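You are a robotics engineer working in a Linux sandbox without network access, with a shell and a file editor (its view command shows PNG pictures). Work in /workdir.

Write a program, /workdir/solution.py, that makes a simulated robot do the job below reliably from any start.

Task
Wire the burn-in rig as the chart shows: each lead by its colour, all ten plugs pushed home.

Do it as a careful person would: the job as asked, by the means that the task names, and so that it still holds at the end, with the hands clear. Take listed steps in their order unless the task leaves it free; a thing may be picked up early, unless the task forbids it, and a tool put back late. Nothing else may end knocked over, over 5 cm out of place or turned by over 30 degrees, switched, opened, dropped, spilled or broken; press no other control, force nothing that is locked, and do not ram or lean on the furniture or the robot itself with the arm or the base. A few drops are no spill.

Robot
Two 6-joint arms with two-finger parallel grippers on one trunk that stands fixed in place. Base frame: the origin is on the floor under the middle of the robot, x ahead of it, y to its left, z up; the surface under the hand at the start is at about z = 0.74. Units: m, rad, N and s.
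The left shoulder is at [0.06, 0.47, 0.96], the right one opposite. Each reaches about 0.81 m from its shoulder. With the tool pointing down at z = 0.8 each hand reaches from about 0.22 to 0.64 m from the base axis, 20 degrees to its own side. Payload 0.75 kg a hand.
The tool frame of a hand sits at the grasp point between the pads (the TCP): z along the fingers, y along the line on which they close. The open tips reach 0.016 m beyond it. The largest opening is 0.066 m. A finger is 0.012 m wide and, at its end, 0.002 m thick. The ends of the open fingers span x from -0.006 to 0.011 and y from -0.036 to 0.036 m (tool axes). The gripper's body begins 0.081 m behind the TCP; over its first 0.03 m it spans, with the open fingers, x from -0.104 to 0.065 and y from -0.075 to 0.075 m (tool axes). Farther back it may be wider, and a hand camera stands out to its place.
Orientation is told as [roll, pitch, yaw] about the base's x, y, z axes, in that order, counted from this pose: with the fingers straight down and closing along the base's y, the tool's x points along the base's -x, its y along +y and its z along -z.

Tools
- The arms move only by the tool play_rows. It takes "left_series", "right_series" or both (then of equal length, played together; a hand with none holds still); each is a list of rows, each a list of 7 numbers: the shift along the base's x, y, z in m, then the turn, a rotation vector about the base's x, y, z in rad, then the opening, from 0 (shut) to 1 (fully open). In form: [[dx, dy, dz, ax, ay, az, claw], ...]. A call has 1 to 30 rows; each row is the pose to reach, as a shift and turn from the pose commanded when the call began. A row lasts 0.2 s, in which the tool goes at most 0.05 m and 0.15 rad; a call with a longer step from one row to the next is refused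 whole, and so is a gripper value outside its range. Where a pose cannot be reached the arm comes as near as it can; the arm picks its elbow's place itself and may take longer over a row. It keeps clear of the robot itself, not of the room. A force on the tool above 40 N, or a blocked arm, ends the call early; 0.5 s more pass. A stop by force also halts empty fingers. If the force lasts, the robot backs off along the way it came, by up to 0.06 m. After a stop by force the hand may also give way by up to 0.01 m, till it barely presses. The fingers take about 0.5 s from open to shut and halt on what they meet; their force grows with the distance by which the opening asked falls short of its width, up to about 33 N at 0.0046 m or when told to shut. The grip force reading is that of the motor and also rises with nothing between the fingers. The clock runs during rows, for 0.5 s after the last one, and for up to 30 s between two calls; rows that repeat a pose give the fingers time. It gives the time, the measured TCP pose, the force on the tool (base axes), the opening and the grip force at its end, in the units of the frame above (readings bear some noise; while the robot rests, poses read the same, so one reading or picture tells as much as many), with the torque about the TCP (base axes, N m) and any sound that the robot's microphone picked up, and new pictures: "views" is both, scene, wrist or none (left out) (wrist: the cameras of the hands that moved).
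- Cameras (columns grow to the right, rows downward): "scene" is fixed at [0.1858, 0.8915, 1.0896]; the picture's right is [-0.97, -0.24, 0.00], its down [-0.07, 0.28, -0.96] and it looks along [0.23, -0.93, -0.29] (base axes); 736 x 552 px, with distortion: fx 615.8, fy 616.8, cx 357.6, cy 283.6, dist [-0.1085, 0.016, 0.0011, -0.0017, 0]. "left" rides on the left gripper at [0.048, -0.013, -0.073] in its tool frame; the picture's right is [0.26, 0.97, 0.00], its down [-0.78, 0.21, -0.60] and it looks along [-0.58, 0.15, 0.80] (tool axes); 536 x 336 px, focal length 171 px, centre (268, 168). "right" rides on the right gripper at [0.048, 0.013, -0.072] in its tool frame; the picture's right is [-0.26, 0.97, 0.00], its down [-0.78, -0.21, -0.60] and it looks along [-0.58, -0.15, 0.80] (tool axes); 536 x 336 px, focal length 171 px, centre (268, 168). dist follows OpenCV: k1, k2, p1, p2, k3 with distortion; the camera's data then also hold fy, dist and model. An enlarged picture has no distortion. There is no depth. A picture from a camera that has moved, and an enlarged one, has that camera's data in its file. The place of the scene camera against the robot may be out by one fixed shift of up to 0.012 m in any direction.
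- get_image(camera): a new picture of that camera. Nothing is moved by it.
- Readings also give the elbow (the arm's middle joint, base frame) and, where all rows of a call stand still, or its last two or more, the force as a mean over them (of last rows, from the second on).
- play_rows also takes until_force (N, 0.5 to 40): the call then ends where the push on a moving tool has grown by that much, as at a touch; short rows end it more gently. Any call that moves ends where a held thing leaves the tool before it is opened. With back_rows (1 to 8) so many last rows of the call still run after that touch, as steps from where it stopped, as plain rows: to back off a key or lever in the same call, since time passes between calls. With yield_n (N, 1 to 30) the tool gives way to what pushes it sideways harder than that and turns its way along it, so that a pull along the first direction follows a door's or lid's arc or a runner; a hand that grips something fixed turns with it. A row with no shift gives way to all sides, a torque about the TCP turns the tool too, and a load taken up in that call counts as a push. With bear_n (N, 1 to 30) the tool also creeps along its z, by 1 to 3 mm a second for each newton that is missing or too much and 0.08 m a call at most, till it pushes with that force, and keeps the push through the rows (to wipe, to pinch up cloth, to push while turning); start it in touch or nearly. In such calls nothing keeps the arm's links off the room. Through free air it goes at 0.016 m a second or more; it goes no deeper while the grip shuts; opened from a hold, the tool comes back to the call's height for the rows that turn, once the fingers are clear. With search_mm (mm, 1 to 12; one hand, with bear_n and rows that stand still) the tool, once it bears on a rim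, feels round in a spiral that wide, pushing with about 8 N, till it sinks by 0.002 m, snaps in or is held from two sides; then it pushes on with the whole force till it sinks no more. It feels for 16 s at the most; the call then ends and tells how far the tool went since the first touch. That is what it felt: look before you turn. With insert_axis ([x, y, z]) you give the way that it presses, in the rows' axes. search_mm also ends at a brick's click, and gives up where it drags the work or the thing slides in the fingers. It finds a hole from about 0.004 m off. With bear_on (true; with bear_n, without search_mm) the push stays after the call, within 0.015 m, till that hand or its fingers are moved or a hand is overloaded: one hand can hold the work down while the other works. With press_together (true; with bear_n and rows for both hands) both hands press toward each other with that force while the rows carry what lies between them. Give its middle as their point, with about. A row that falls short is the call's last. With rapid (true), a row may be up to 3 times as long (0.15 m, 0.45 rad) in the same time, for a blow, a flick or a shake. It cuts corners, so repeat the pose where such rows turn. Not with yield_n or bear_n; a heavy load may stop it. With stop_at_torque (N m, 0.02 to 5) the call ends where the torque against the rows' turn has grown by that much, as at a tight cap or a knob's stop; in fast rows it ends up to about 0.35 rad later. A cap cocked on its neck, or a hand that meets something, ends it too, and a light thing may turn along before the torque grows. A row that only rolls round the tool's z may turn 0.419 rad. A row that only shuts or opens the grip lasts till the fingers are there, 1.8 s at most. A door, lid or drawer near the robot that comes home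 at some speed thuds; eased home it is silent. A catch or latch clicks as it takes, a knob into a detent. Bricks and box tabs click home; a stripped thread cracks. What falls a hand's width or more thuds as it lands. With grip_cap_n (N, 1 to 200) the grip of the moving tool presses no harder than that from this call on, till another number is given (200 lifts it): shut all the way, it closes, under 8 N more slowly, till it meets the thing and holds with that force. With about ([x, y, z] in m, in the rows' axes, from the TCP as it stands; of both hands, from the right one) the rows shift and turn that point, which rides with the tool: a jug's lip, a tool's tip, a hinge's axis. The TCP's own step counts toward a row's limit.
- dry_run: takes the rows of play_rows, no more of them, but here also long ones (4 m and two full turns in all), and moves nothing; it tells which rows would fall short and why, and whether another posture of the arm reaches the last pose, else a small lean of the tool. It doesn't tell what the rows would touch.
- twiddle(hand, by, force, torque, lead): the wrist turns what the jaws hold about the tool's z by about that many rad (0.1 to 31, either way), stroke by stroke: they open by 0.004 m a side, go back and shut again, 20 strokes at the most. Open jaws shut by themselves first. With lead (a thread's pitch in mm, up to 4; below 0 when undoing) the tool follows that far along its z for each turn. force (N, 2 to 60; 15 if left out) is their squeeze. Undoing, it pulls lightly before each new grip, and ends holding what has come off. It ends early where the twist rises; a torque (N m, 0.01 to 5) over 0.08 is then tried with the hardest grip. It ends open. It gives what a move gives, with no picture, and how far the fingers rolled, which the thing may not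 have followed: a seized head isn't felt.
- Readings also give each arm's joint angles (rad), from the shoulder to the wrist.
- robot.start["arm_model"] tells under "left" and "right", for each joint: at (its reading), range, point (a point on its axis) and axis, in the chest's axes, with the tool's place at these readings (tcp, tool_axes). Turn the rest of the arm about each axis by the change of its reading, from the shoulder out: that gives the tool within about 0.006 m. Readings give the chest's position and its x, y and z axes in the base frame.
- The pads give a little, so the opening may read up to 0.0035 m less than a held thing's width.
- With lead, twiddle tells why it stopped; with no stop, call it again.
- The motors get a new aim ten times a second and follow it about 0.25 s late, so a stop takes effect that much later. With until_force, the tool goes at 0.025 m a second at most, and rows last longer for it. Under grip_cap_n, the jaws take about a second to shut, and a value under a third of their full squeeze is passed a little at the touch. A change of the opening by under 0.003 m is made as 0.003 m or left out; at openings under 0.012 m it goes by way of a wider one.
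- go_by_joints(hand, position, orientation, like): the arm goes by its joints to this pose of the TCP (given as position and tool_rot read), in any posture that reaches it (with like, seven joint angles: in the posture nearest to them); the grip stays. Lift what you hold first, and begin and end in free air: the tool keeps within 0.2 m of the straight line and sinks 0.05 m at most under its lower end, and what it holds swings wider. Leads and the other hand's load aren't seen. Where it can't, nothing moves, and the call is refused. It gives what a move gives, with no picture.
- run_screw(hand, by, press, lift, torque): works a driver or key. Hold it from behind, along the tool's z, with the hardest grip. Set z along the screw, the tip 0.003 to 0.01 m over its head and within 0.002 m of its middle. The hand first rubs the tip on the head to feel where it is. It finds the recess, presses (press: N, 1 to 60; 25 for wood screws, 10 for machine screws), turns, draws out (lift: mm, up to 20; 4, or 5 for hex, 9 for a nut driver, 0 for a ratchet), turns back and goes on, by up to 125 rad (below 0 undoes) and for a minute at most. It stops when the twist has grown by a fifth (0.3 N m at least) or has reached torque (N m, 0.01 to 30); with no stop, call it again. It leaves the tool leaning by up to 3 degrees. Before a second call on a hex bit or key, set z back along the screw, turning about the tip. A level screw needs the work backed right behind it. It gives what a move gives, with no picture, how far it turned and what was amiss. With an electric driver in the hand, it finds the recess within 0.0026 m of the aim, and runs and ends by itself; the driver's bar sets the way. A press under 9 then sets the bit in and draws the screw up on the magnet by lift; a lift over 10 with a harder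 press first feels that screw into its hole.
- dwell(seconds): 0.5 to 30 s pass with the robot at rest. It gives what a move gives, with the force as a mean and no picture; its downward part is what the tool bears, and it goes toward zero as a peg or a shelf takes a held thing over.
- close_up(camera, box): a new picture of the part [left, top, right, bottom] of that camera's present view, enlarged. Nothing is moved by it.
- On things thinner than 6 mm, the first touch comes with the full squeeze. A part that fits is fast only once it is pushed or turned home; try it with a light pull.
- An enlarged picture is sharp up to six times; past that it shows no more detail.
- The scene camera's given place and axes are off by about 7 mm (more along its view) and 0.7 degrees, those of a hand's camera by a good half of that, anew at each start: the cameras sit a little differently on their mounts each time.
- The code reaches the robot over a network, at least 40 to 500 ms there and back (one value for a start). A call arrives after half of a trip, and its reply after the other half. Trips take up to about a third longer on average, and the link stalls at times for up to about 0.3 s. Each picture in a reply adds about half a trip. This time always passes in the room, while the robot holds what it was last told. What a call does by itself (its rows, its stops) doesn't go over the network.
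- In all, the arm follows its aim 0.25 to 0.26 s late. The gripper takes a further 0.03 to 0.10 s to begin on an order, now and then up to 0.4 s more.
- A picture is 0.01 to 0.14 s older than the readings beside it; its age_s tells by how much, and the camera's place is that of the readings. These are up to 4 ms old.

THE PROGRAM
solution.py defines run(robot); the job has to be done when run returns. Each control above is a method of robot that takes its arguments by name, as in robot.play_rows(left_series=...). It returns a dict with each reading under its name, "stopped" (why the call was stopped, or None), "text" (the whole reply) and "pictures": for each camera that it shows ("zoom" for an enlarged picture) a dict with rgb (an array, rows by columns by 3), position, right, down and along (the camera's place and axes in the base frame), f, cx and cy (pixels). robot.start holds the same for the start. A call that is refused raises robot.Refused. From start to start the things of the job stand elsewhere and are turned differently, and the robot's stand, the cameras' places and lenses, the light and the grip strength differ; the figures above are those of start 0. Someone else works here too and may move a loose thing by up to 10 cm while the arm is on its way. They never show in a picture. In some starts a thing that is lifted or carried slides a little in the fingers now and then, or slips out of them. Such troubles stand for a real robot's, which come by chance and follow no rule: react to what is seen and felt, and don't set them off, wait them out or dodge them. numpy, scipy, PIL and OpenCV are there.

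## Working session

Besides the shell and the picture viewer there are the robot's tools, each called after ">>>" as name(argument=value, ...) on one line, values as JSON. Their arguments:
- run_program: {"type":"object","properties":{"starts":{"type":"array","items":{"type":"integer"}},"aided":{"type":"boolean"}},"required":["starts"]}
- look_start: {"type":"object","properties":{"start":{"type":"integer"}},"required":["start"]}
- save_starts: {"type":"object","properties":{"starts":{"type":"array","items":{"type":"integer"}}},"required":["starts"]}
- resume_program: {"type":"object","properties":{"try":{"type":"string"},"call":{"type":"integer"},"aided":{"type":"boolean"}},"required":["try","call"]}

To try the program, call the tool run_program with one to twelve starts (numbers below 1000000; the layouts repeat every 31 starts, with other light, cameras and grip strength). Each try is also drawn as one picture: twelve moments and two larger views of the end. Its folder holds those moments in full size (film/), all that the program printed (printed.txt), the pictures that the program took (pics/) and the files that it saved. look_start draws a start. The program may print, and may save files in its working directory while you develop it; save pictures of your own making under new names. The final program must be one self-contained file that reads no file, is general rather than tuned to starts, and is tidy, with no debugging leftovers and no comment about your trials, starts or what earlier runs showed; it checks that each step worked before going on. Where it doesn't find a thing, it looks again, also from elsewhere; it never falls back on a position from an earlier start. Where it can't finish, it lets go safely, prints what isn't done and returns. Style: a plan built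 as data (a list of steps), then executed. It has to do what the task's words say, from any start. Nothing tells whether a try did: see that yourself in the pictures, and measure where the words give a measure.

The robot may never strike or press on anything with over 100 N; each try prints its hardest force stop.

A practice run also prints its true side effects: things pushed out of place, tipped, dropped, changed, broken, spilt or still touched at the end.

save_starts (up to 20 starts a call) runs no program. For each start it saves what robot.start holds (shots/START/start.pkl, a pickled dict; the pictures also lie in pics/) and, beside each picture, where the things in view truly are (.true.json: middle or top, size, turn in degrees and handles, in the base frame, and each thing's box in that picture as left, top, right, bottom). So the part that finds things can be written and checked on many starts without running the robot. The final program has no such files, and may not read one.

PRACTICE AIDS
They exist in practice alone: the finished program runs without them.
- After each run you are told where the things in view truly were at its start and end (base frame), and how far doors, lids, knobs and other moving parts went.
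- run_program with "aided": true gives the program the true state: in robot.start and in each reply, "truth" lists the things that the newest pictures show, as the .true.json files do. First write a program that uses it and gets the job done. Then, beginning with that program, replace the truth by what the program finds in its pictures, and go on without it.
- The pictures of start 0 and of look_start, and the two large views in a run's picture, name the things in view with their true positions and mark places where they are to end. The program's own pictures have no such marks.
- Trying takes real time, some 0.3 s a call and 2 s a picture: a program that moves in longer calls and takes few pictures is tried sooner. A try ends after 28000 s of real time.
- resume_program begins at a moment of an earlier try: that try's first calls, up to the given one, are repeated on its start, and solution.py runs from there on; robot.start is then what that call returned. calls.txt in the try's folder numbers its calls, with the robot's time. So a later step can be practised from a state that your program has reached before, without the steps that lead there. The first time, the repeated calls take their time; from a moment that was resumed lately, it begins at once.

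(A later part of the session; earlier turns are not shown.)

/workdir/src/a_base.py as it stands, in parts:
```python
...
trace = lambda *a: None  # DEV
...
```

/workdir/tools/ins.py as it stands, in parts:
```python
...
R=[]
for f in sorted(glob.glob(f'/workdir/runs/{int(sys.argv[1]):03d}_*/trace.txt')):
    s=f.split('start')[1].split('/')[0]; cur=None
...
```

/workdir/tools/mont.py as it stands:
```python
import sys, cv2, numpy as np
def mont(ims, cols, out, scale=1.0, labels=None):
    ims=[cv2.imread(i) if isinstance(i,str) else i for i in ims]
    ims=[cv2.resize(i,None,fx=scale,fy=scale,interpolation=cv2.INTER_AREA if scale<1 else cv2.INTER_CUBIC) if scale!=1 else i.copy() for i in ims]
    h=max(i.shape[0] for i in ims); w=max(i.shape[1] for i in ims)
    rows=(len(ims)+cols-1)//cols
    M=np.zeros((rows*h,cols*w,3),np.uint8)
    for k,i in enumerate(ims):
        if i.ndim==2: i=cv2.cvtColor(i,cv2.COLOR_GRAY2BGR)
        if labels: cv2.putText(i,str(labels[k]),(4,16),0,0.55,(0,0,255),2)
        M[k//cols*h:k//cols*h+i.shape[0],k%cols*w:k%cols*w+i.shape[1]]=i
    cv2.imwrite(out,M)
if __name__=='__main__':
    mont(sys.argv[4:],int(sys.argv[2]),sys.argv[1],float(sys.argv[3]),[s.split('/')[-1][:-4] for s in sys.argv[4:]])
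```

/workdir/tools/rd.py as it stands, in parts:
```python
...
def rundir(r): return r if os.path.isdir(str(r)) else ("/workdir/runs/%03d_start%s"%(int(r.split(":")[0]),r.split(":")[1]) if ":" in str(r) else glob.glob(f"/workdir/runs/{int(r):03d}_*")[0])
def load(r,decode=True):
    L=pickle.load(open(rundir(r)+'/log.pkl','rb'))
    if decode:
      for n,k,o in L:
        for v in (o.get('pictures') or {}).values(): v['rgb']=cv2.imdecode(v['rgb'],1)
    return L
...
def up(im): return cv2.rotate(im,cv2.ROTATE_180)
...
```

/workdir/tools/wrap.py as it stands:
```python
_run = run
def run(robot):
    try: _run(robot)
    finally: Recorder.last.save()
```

View /workdir/v/t.png

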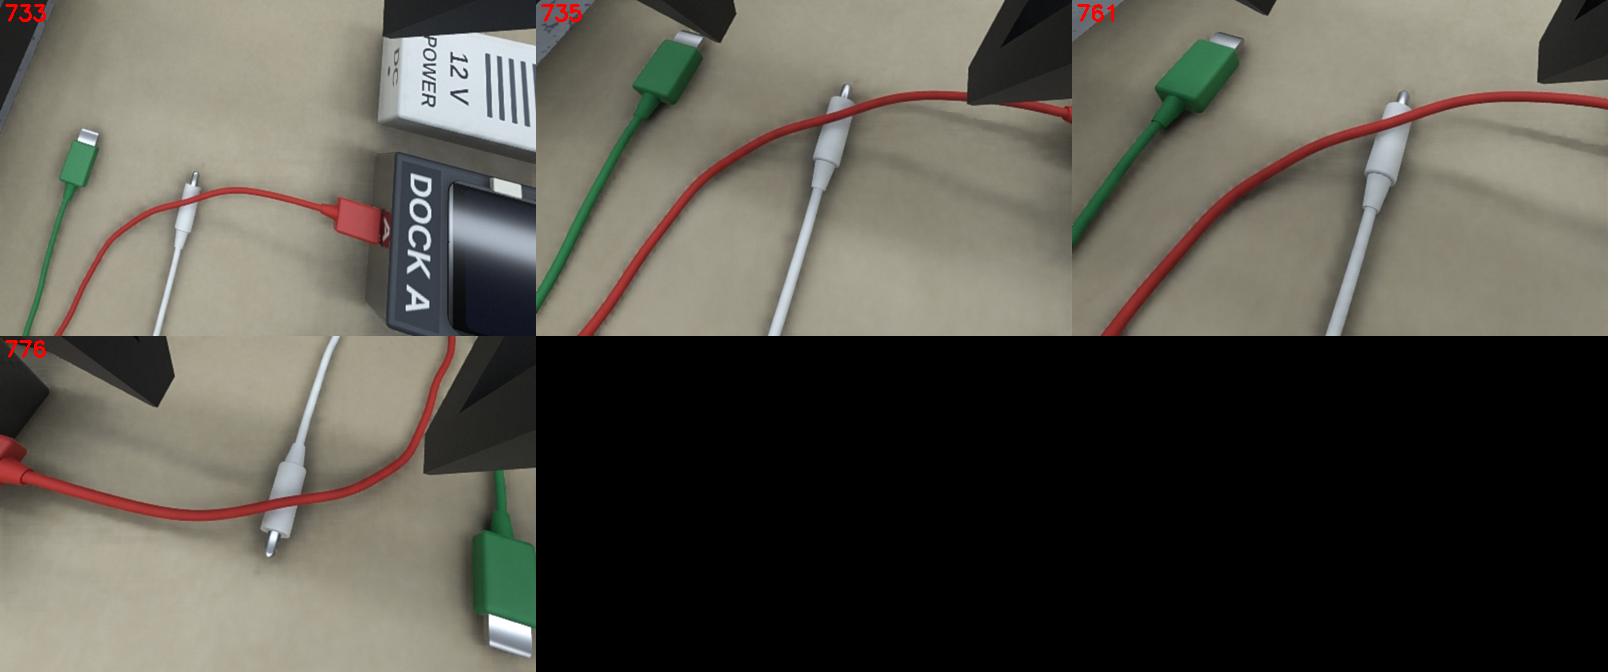

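```bash
cd /workdir/tools && cat > pics.py <<'EOF'
# usage: pics.py run:start:idx,idx ...
from rd import *
ims=[]
for arg in sys.argv[1:]:
    r,s,idx=arg.split(':'); L=load(f'{r}:{s}',False); T=open(rundir(f'{r}:{s}')+'/trace.txt').read().split('\n')
    for i in map(int,idx.split(',')):
        for v in (L[i][2].get('pictures') or {}).values():
            im=up(cv2.imdecode(v['rgb'],1)[...,::-1].copy()); im=cv2.resize(im,(402,252),interpolation=cv2.INTER_AREA); cv2.putText(im,f'{s}:{i}',(4,20),0,0.6,(0,0,255),2); ims.append(im)
        for l in T:
            if f'#{i} ' in l and any(w in l for w in ('spot','GRIP','TRY','held')): print(s,l[:130])
n=min(4,len(ims)); ims+=[np.zeros_like(ims[0])]*(-len(ims)%n)
cv2.imwrite('/workdir/v/t.png',np.vstack([np.hstack(ims[i:i+n]) for i in range(0,len(ims),n)]))
EOF
python pics.py 15:4:418,1791 15:7:1005,1067 15:8:527,575,775,1597,2653 15:9:642,1018,1226 15:1:957 15:0:1882 15:30:88,117
```

```text
4  701 #418 spot blue 0.99 0.43 [-133.5 159.4 5.6] 78.00
4  701 #418 TRY blue SOURCE 2
4 2886 #1791 spot yellow 0.95 0.14 [ -4.3 208.2 7. ] 84.00
4 2886 #1791 TRY blue SOURCE 2
7 1754 #1005 spot green 1.00 0.13 [-80.4 -50.7 6.6] 54.00
7 1754 #1005 TRY green SOURCE 4
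7 1851 #1067 spot green 0.96 0.12 [ -64.6 -128.1 7.6] 18.00
7 1851 #1067 TRY green SOURCE 4
8  898 #527 spot blue 1.00 0.49 [-113.8 309.8 6.6] 90.00
8  898 #527 TRY blue SOURCE 2
8  970 #575 spot blue 1.00 0.48 [-67.6 298.5 6.5] 78.00
8  970 #575 TRY blue SOURCE 2
8 1261 #775 spot green 1.00 0.45 [-189. 234. 13.7] 84.00
8 1261 #775 TRY green SOURCE 4
8 2697 #1597 spot blue 1.00 0.45 [-87.4 139.5 5.1] 72.00
8 2697 #1597 TRY blue SOURCE 2
8 4735 #2653 spot blue 1.00 0.54 [-87. 138.1 5.9] 72.00
8 4735 #2653 TRY blue SOURCE 2
9 1207 #642 spot white 0.80 0.52 [-127.6 -251.9 9.6] 72.00
9 1207 #642 spot white 0.66 0.26 [-104.9 -260.8 5.6] 354.00
9 1207 #642 TRY white SOURCE DC
9 1800 #1018 TRY green SOURCE 4
9 2136 #1226 TRY white SOURCE DC
1 1959 #957 spot white 0.96 0.61 [ -84.6 -175.8 12.5] 96.00
1 1959 #957 TRY white SOURCE DC
0 3739 #1882 spot yellow 1.00 1.00 [-115.5 -121.5 3.8] 246.00
0 3739 #1882 TRY yellow SOURCE 1
30  138 #88 spot red 1.00 1.00 [-57.4 -28.1 4.5] 330.00
30  138 #88 TRY red SOURCE 3
30  181 #117 spot red 1.00 0.99 [-119.4 -37.6 3.4] 324.00
30  181 #117 TRY red SOURCE 3
```

View /workdir/v/t.png

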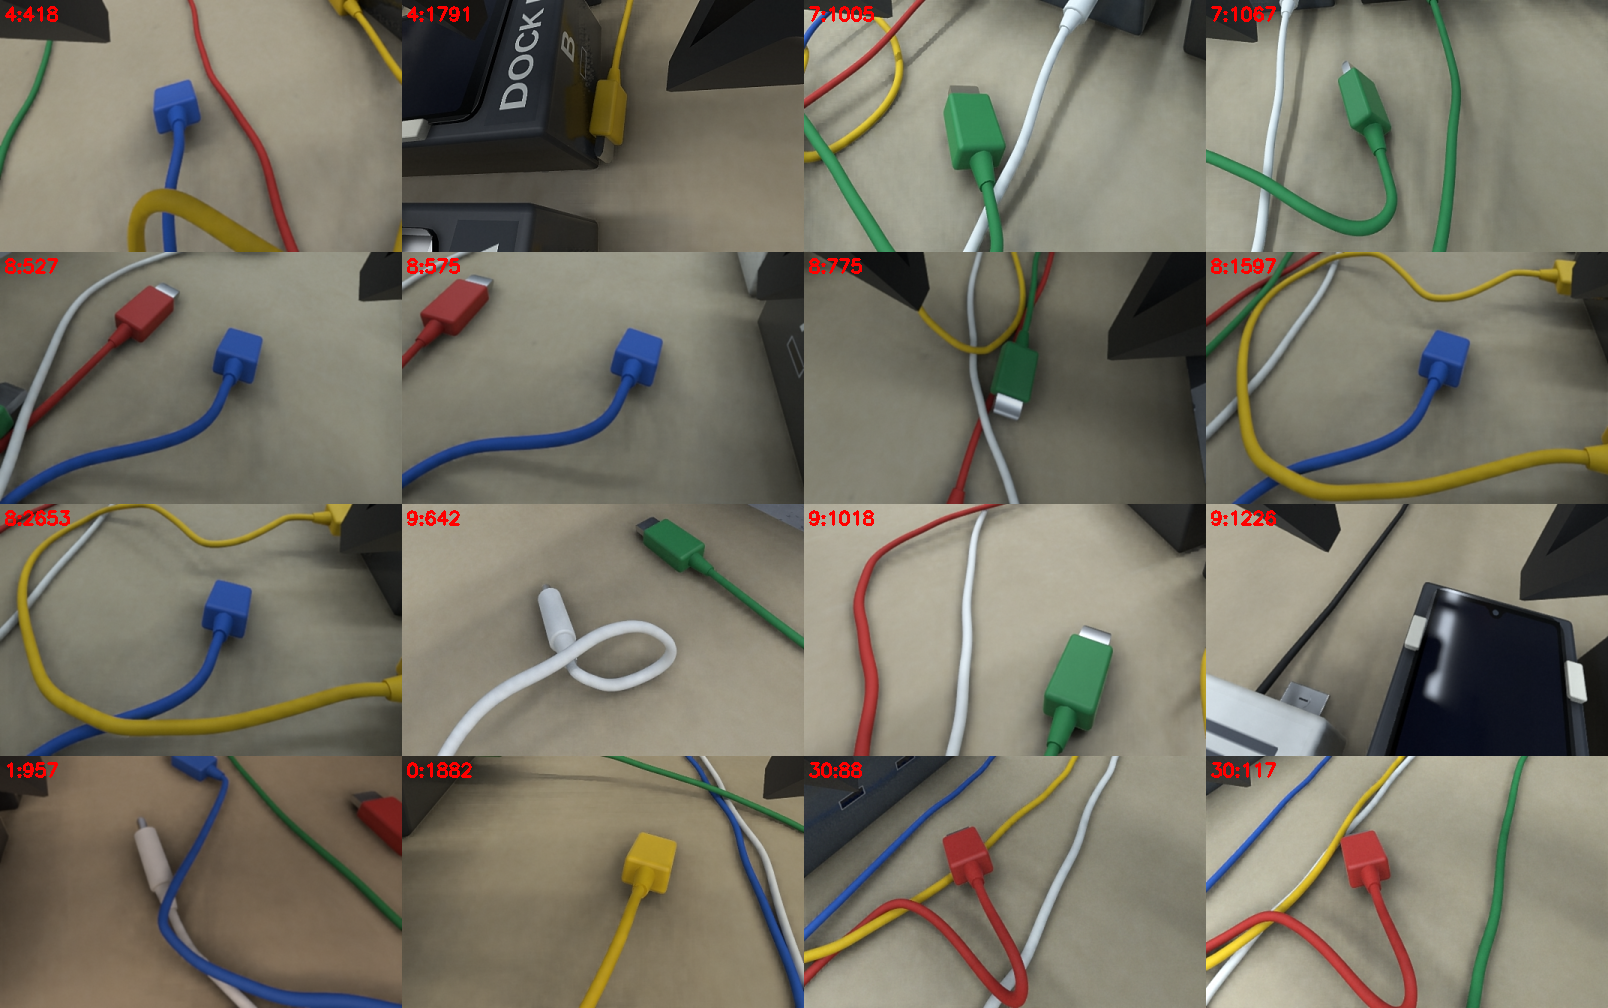

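```bash
cd /workdir && ls && wc -l src/* && cat dev.sh && cat src/a_base.py src/b_rig.py
```

```text
cache
dev.sh
pics
runs
shots
solution.py
src
start0
tools
v
  181 src/a_base.py
  205 src/b_rig.py
  263 src/c_arm.py
   61 src/d_hand.py
  111 src/e_plug.py
  127 src/f_find.py
   76 src/fb_chart.py
  160 src/g_plan.py
  406 src/h_job.py
   59 src/z_run.py
 1649 total
cd /workdir && python tools/build.py solution.py src/[a-y]*.py tools/rec.py src/z_run.py tools/wrap.py && python -c "import solution"
import collections
import itertools
import math
import re  # DEV

import cv2
import numpy as np
from scipy.spatial.transform import Rotation

MM = 0.001
TABLE = 0.74
X, Y, Z = np.eye(3)
trace = lambda *a: None  # DEV


# ---------------------------------------------------------------- poses

def unit(v):
    return v / np.maximum(np.linalg.norm(v, axis=-1, keepdims=True), 1e-12)


def turn(vector):
    return cv2.Rodrigues(np.asarray(vector, float))[0]


def turn_of(matrix):
    return Rotation.from_matrix(matrix).as_rotvec()


def pose(place=(0, 0, 0), axes=None):
    out = np.eye(4)
    out[:3, 3] = place
    if axes is not None:
        out[:3, :3] = axes
    return out


def inverse(frame):
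    return pose(-frame[:3, :3].T @ frame[:3, 3], frame[:3, :3].T)


def carry(frame, points):
    return np.asarray(points, float) @ frame[:3, :3].T + frame[:3, 3]


def shifted(frame, shift):
    return pose(frame[:3, 3] + shift, frame[:3, :3])


def slide(shift):
    return np.r_[shift, 0, 0, 0]


def nudged(frame, step, pivot=None):
    """The frame shifted by step[:3] and turned by step[3:] about the pivot (its own origin if none)."""
    pivot = frame[:3, 3] if pivot is None else pivot
    spin = turn(step[3:])
    return pose(pivot + spin @ (frame[:3, 3] - pivot) + step[:3], spin @ frame[:3, :3])


def step_between(start, end, pivot=None):
    """The step for which nudged(start, step, pivot) is end."""
    pivot = start[:3, 3] if pivot is None else pivot
    spin = end[:3, :3] @ start[:3, :3].T
    return np.r_[end[:3, 3] - pivot - spin @ (start[:3, 3] - pivot), turn_of(spin)]


def tool_axes(heading, lean=0.0):
    """Fingers down, the camera looking along the heading, the tips leaning that way."""
    return turn(heading * Z) @ turn(-lean * Y) @ np.diag([-1.0, 1.0, -1.0])


def heading_of(vector):
    return math.atan2(vector[1], vector[0])


def wrapped(angle):
    return (angle + math.pi) % (2 * math.pi) - math.pi


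# ---------------------------------------------------------------- pictures

class Picture:
    """One image with its lens; points are given in the camera's own axes."""

    def __init__(self, data):
        self.rgb = np.asarray(data['rgb'], np.float32)
        self.grey = self.rgb.mean(2)
        self.focal = float(data['f'])
        self.centre = np.array([data['cx'], data['cy']], float) - 0.5
        self.size = np.array(self.grey.shape[::-1])
        axes = np.array([data['right'], data['down'], data['along']], float).T
        self.stated = pose(data['position'], Rotation.from_matrix(axes).as_matrix())

    def pixels(self, points):
        return points[..., :2] / np.maximum(points[..., 2:], 1e-3) * self.focal + self.centre

    def rays(self, pixels):
        flat = (np.asarray(pixels, float) - self.centre) / self.focal
        return np.concatenate([flat, np.ones_like(flat[..., :1])], -1)

    def shows(self, points, margin=0.0):
        pixels = self.pixels(points)
        return (points[..., 2] > 0.02) & ((pixels >= margin) & (pixels <= self.size - 1 - margin)).all(-1)


def sample(image, pixels):
    pixels = np.asarray(pixels, np.float32)
    return cv2.remap(image, pixels[..., 0], pixels[..., 1], cv2.INTER_LINEAR, borderMode=cv2.BORDER_REPLICATE)


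def flattened(picture, camera, corner, across, down, size):
    """The picture redrawn on the plane corner + column * across + row * down, and where it covers it."""
    lens = np.array([[picture.focal, 0, picture.centre[0]], [0, picture.focal, picture.centre[1]], [0, 0, 1]])
    warp = lens @ camera[:3, :3].T @ np.c_[across, down, corner - camera[:3, 3]]
    image = cv2.warpPerspective(picture.rgb, warp, size, flags=cv2.INTER_LINEAR | cv2.WARP_INVERSE_MAP)
    seen = cv2.warpPerspective(np.ones(picture.grey.shape, np.uint8), warp, size,
                               flags=cv2.INTER_NEAREST | cv2.WARP_INVERSE_MAP)
    depth = warp[2, 0] * np.arange(size[0]) + warp[2, 1] * np.arange(size[1])[:, None] + warp[2, 2]
    seen = (seen > 0) & (depth > 0)
    return image * seen[..., None], seen


def nearest_edges(image, pixels, normals, reach, least):
    """How far along each normal the image rises most steeply, and whether it rises by at least that much."""
    steps = np.arange(-int(reach) - 2, int(reach) + 3, dtype=float)
    line = pixels[:, None] + normals[:, None] * steps[:, None]
    side = normals[:, None, ::-1] * [0.7, -0.7]
    profile = (sample(image, line - side) + sample(image, line) + sample(image, line + side)) / 3
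    rise = profile[:, 2:] - profile[:, :-2]
    peak = (rise[:, 1:-1] >= rise[:, :-2]) & (rise[:, 1:-1] >= rise[:, 2:])
    best = np.argmax(np.where(peak, rise[:, 1:-1], 0) / (1 + (steps[2:-2] / (reach + 0.5)) ** 2), 1)
    rows = np.arange(len(best))
    before, top, after = rise[rows, best], rise[rows, best + 1], rise[rows, best + 2]
    fraction = 0.5 * (before - after) / np.minimum(before - 2 * top + after, -1e-6)
    return steps[2:-2][best] + np.clip(fraction, -0.5, 0.5), peak[rows, best] & (top > least)


def fit_camera(prior, pivot, spread, measure, reaches, guess=None):
    """Refine the camera's pose against a model until the model's edges lie on the picture's.

    measure(camera, reach) yields (picture, model points, normals, offsets, weights).  spread is the prior's
    information matrix about the pivot.  Returns the pose, the information that the pictures gave, and the
    number of edge points that agree.
    """
    camera, gained, agreeing = prior if guess is None else guess, np.zeros((6, 6)), 0
    for reach in reaches:
        slopes, misses, weights, widths = [], [], [], []
        for picture, points, normals, offsets, weight in measure(camera, reach):
            local = carry(inverse(camera), points)
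            scale = picture.focal / local[:, 2]
            pull = np.c_[normals, -(normals * local[:, :2]).sum(1) / local[:, 2]] * scale[:, None] @ camera[:3, :3].T
            slopes.append(-np.c_[pull, np.cross(points - pivot, pull)])
            misses.append(offsets)
            weights.append(weight / (0.3 ** 2 + (0.15 * MM * scale) ** 2))
            widths.append(np.maximum(0.8, 0.35 * reach * scale))
        if not slopes:
            return prior, np.zeros((6, 6)), 0
        slopes, misses, weights, widths = map(np.concatenate, (slopes, misses, weights, widths))
        moved, step = step_between(prior, camera, pivot), np.zeros(6)
        for _ in range(5):
            left = (misses - slopes @ step) / widths
            trust = weights / (1 + left ** 2) ** 2
            gained = slopes.T @ (slopes * trust[:, None])
            step = np.linalg.solve(gained + spread, slopes.T @ (trust * misses) - spread @ moved)
        camera, agreeing = nudged(camera, step, pivot), int((abs(left) < 1).sum())
    return camera, gained, agreeing


def likely_poses(picture, camera, pivot, doubt, points, grain, agreement, keep=3):
    """Camera poses within the doubt that suit the picture best, tried in steps of about `grain` pixels."""
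    pixels = picture.pixels(carry(inverse(camera), points))
    root = np.linalg.cholesky(doubt)
    slopes = np.stack([(picture.pixels(carry(inverse(nudged(camera, 0.01 * step, pivot)), points)) - pixels).ravel()
                       for step in root.T]) / 0.01
    modes, sizes, _ = np.linalg.svd(slopes / math.sqrt(len(points)), full_matrices=False)
    counts = np.minimum(2.5 * sizes[:4] / (1.5 * grain), [15, 15, 3, 1]).round().astype(int)
    grids = [np.linspace(-2.5, 2.5, 2 * count + 1) if count else [0.0] for count in counts]
    trials = np.stack(np.meshgrid(*grids), -1).reshape(-1, 4) @ modes[:, :4].T
    score = agreement(pixels + (trials @ slopes).reshape(len(trials), -1, 2), grain) - 0.004 * (trials ** 2).sum(1)
    return [nudged(camera, root @ trials[index], pivot) for index in np.argsort(-score)[:keep]]
from a_base import *
# ---------------------------------------------------------------- the rig and its print

# Outlines of the printed type, 100 units high; a second loop is a hole.
TYPE = {
    '1': '-8,50 -32,34 -32,18 -9,32 -9,-35 -33,-35 -33,-50 33,-50 33,-35 11,-35 11,50',
    '2': '20,45 10,49 -5,50 -19,46 -29,35 -33,22 -15,21 -9,33 2,35 11,31 14,21 11,13 5,6 -17,-13 -28,-26 -34,-37 '
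         '-34,-50 34,-50 34,-34 -11,-34 -4,-23 23,0 31,13 33,25 29,38',
    '3': '-12,49 -26,40 -33,24 -15,23 -10,32 0,35 10,32 14,23 12,14 5,9 -9,8 -9,-6 5,-7 13,-12 16,-21 11,-32 0,-35 '
         '-11,-32 -17,-21 -35,-22 -29,-37 -18,-47 0,-50 14,-48 26,-42 34,-30 35,-19 31,-8 23,-2 13,1 27,9 32,21 '
         '30,35 24,43 14,48 2,50',
    '4': '4,50 -38,-14 -38,-29 7,-29 7,-50 26,-50 26,-29 38,-29 38,-15 26,-15 26,50 | 7,31 7,-15 -22,-15',
    'A': '-12,50 -48,-50 -28,-50 -19,-25 19,-25 28,-50 48,-50 12,50 | 0,33 14,-9 -14,-9',
    'B': '-44,50 -44,-50 8,-50 26,-46 38,-38 44,-24 41,-10 34,-3 21,2 33,9 38,22 35,36 25,46 5,50 | '
         '-23,-7 8,-7 18,-10 23,-21 19,-30 7,-34 -23,-34 | -23,34 3,34 14,31 18,21 14,12 5,9 -23,9',
    'C': '20,47 1,50 -19,46 -34,35 -42,21 -45,1 -42,-21 -33,-37 -17,-47 1,-50 20,-47 35,-39 46,-23 29,-17 20,-29 '
         '2,-34 -12,-30 -21,-20 -25,0 -22,18 -13,30 1,34 18,30 27,19 45,24 35,40',
    'D': '-44,50 -44,-50 0,-50 16,-46 28,-39 38,-27 43,-10 43,12 39,25 32,36 20,44 8,48 -6,50 | '
         '-24,34 -6,34 9,30 18,22 23,9 23,-8 19,-19 12,-28 -2,-34 -24,-34',
    'E': '-40,50 -40,-50 40,-50 40,-34 -20,-34 -20,-7 32,-7 32,9 -20,9 -20,34 37,34 37,50',
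    'K': '-45,50 -45,-50 -24,-50 -24,-13 -13,-5 22,-50 46,-50 1,8 42,50 19,50 -24,5 -24,50',
    'O': '-18,47 -34,38 -44,24 -48,1 -44,-22 -35,-37 -20,-47 0,-50 18,-47 33,-39 43,-25 48,-1 45,20 36,36 21,46 '
         '0,50 | 0,34 14,30 23,21 28,1 24,-19 15,-30 0,-34 -15,-30 -24,-19 -28,0 -24,20 -15,30',
    'P': '-41,50 -41,-50 -21,-50 -21,-15 8,-15 24,-11 35,-2 41,17 37,33 27,45 6,50 | '
         '-21,34 4,34 16,30 20,18 16,5 4,1 -21,1',
    'R': '-43,50 -43,-50 -23,-50 -23,-11 0,-11 23,-50 45,-50 19,-8 34,1 42,19 38,35 27,46 7,50 | '
         '-23,34 5,34 17,30 21,20 17,9 6,5 -23,5',
    'S': '-16,48 -29,42 -37,26 -35,12 -26,2 -10,-4 12,-10 20,-17 19,-28 11,-33 -2,-34 -14,-30 -21,-20 -40,-24 '
         '-32,-41 -18,-48 0,-50 18,-48 32,-40 40,-24 37,-9 26,2 -11,13 -17,22 -12,32 0,35 12,32 19,24 37,27 '
         '30,41 17,48 0,50',
    'U': '-42,50 -42,-14 -37,-33 -24,-45 -1,-50 23,-45 37,-33 42,-14 42,50 22,50 22,-12 16,-28 0,-34 -16,-28 '
         '-22,-12 -22,50',
    'W': '-66,50 -43,-50 -18,-50 0,27 18,-50 43,-50 66,50 47,50 30,-30 11,50 -11,50 -30,-30 -47,50',
}

# The rig's frame lies on the table under socket 3: x into the boxes, y along them to the left, z up.
SOCKETS = {'POWER DC': 385, 'DOCK A': 285, 'DOCK B': 175, 'SOURCE 1': 84, 'SOURCE 2': 42, 'SOURCE 3': 0,
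           'SOURCE 4': -42, 'SOURCE DC': -84, 'DOCK C': -175, 'DOCK D': -285}
SOCKET_HEIGHT = 28 * MM
RIG_TOP = 58.3 * MM
RIG_ENDS = (-330 * MM, 420 * MM)
COLOUR_BAR = ((220, 210, 40), (50, 200, 210), (50, 190, 60), (210, 60, 200), (220, 60, 55), (60, 70, 215))


def socket_place(name):
    return np.array([0, SOCKETS[name] * MM, SOCKET_HEIGHT])


def glyph(letter, right, up, height):
    return [np.array([point.split(',') for point in loop.split()], float) * height / 100 + [right, up]
            for loop in TYPE[letter].split('|')]


def oblong(right, up, width, height):
    return np.array([[-1, -1], [1, -1], [1, 1], [-1, 1]]) * [width / 2, height / 2] + [right, up]


def disc(right, up, diameter):
    angles = np.linspace(0, 2 * math.pi, 24, endpoint=False)
    return np.c_[np.cos(angles), np.sin(angles)] * diameter / 2 + [right, up]


def rig_marks():
    """All print as (face, loops, light on dark?, stroke width), in mm to the right and up as it is read."""
    marks = []

    def write(face, letters, light):
        for letter, right, up, height in letters:
            height *= {'C': 1.03, 'O': 1.03, '3': 1.005, 'D': 0.985, 'K': 1.025}.get(letter, 1)
            marks.append((face, glyph(letter, right, up, height), light, 0.18 * height))

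    for name, place in SOCKETS.items():
        box, label = name.split()
        at, light = -place, box != 'POWER'
        if label == 'DC':
            write('front', [('D', at - 6.75, 46, 13.65), ('C', at + 6.95, 46, 13.65)], light)
            marks.append(('rim', [disc(at, 28, 8.1), disc(at, 28, 6.3)], True, 0.9) if light else
                         ('rim', [disc(at, 28, 6.8)], False, 3.0))
        else:
            nudge = {'1': 0.15, '2': -0.3, '3': -0.3, 'A': -0.2, 'C': -0.1}.get(label, 0)
            write('front', [(label, at + nudge, 46.05, 13.85)], light)
            marks.append(('rim', [oblong(at, 28, 16.9, 7.3), oblong(at, 28, 15.0, 5.3)], True, 0.9))
        if box == 'DOCK':
            first = -28.7 if label in 'ABC' else -28.8
            offsets = (0, 13.2, 26.75, 40.1, {'A': 57.1, 'B': 57.6, 'C': 57.45, 'D': 57.65}[label])
            write('top', [(c, at + first + o, 16.1, 12.65) for c, o in zip('DOCK' + label, offsets)], True)
        elif box == 'POWER':
            write('top', [(c, at + o, 19.4, 9.0) for c, o in zip('POWER', (-20.1, -10.9, 0.15, 10.85, 19.9))], False)
            marks += [('top', [oblong(at, 58.35 + 7.7 * i, 42.1, 3.2)], False, 3.2) for i in range(7)]
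        elif label == 'DC':
            write('top', [('D', at - 8.7, 22.6, 16.95), ('C', at + 8.55, 22.6, 16.95)], False)
        else:
            nudge = {'1': 0.45, '2': -0.4, '3': -0.5}.get(label, 0)
            write('top', [(label, at + nudge, 22.65, 24.5)], False)
    marks.append(('top', [oblong(0, 54.7, 210.2, 99.3)], True, 4.0))
    return marks


def on_face(face, flat):
    flat = np.asarray(flat, float) * MM
    right, up = flat[..., 0], flat[..., 1]
    if face == 'top':
        return np.stack([up, -right, np.full_like(up, RIG_TOP)], -1)
    return np.stack([np.full_like(up, -0.45 * MM if face == 'rim' else 0), -right, up], -1)


def rig_edges():
    """Points on the print's edges, their directions (the light side to the left) and stroke widths."""
    points, tangents, strokes = [], [], []
    for face, loops, light, stroke in rig_marks():
        for index, loop in enumerate(loops):
            if (cv2.contourArea(loop.astype(np.float32), True) > 0) != ((index == 0) == light):
                loop = loop[::-1]
            for start, end in zip(loop, np.roll(loop, -1, 0)):
                count = max(1, round(np.linalg.norm(end - start) / max(1.2, stroke * 0.7)))
                points.append(on_face(face, start + (end - start) * ((np.arange(count) + 0.5) / count)[:, None]))
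                tangents += [unit(on_face(face, end) - on_face(face, start))] * count
                strokes += [stroke * MM] * count
    return np.concatenate(points), np.array(tangents), np.array(strokes)


RIG_EDGES = rig_edges()


def rig_lines(picture, camera, free):
    """The print's edge points that a picture shows: their numbers, pixels, normals and stroke widths in pixels."""
    points, tangents, strokes = RIG_EDGES
    outward = np.where(points[:, 2:] < RIG_TOP - MM, -X, Z)
    local = carry(inverse(camera), points)
    chosen = np.flatnonzero(free & ((unit(camera[:3, 3] - points) * outward).sum(1) > 0.12) & picture.shows(local, 4))
    local, tangents = local[chosen], tangents[chosen]
    pixels = picture.pixels(local)
    normals = unit(picture.pixels(local + 0.1 * MM * tangents @ camera[:3, :3]) - pixels)[:, ::-1] * [1, -1]
    inward = np.cross(outward[chosen], tangents) * strokes[chosen, None]
    return chosen, pixels, normals, ((picture.pixels(local + inward @ camera[:3, :3]) - pixels) * normals).sum(1)


def measure_rig(pictures, camera, reach, unhidden):
    points, free = RIG_EDGES[0], unhidden.copy()
    for picture in sorted(pictures, key=lambda p: -p.focal):
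        chosen, pixels, normals, widths = rig_lines(picture, camera, free)
        if not len(chosen):
            continue
        free[chosen] = False
        span = max(1.5, reach * picture.focal / np.median(carry(inverse(camera), points[chosen])[:, 2]))
        offsets, found = nearest_edges(picture.grey, pixels, normals, span, 14)
        found &= widths > 1.0
        weights = np.clip(widths[found] / 3, 0, 1) ** 2 * 0.3
        yield picture, points[chosen[found]], normals[found], offsets[found], weights


def sight_rig(pictures, camera, pivot, doubt, unhidden):
    """The camera's pose from the rig's print, the information in it, and the share of the print that agrees."""
    spread, picture = np.linalg.inv(doubt), pictures[-1]
    chosen, _, normals, widths = rig_lines(picture, camera, unhidden)
    kept = np.flatnonzero(widths > 1.3)
    if len(kept) < 40:
        return camera, np.zeros((6, 6)), 0.0
    kept = kept[::1 + len(kept) // 250]
    points, normals, widths = RIG_EDGES[0][chosen[kept]], normals[kept], widths[kept]

    def agreement(pixels, blur):
        smooth = cv2.GaussianBlur(picture.grey, (0, 0), blur)
        across = normals * np.minimum(widths / 2, 2 * blur)[:, None]
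        return np.clip(sample(smooth, pixels + across) - sample(smooth, pixels - across), -40, 40).mean(1) / 40

    blur = max(0.7, np.median(widths) / 3)
    guesses = likely_poses(picture, camera, pivot, doubt, points, blur, agreement)
    fits = [fit_camera(camera, pivot, spread, lambda c, reach: measure_rig(pictures, c, reach, unhidden),
                       np.array([3, 2, 1.3, 0.8, 0.5]) * MM, guess) for guess in guesses]
    camera, information, _ = max(fits, key=lambda fit: fit[2])
    share = agreement(picture.pixels(carry(inverse(camera), points))[None], 0.7)[0]
    return camera, information, share


def source_label(scale):
    """The source's top as it looks from above, with x up and y to the left."""
    image = np.full((int(120 * scale * 4), int(230 * scale * 4), 3), 60, np.uint8)

    def paint(loops, colour):
        cv2.fillPoly(image, [np.int32((loop * [1, -1] + [115, 115]) * scale * 4) for loop in loops], colour)

    paint([oblong(0, 55, 210, 100)], (220, 220, 220))
    for index, colour in enumerate(COLOUR_BAR):
        paint([oblong(-55 + 27.5 * index, 57.7, 27.5, 18)], colour)
    for face, loops, light, _ in rig_marks():
        if face == 'top' and not light and abs(loops[0][:, 0]).max() < 105:
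            paint(loops, (60, 60, 60))
    return cv2.resize(image, None, fx=0.25, fy=0.25, interpolation=cv2.INTER_AREA).astype(np.float32)


def search_rig(picture, camera):
    """The rig's rough pose in the base frame from the label on the source, and how well it matches."""
    cell, best = 2 * MM, (-1.0, None)
    label = source_label(MM / cell)
    for heading in np.radians(np.arange(-24, 25, 2.0)):
        axes = turn(heading * Z)
        corner = np.array([0.5, 0, TABLE + RIG_TOP]) + axes @ [0.3, 0.42, 0]
        image, _ = flattened(picture, camera, corner, -cell * axes[:, 1], -cell * axes[:, 0], (420, 260))
        score = cv2.matchTemplate(image, label, cv2.TM_CCOEFF_NORMED)
        row, column = np.unravel_index(np.argmax(np.nan_to_num(score)), score.shape)
        if score[row, column] > best[0]:
            place = corner - axes @ [(row - 0.5) * cell + 115 * MM, (column - 0.5) * cell + 115 * MM, RIG_TOP]
            best = float(score[row, column]), pose(place, axes)
    return best[1], best[0]
```

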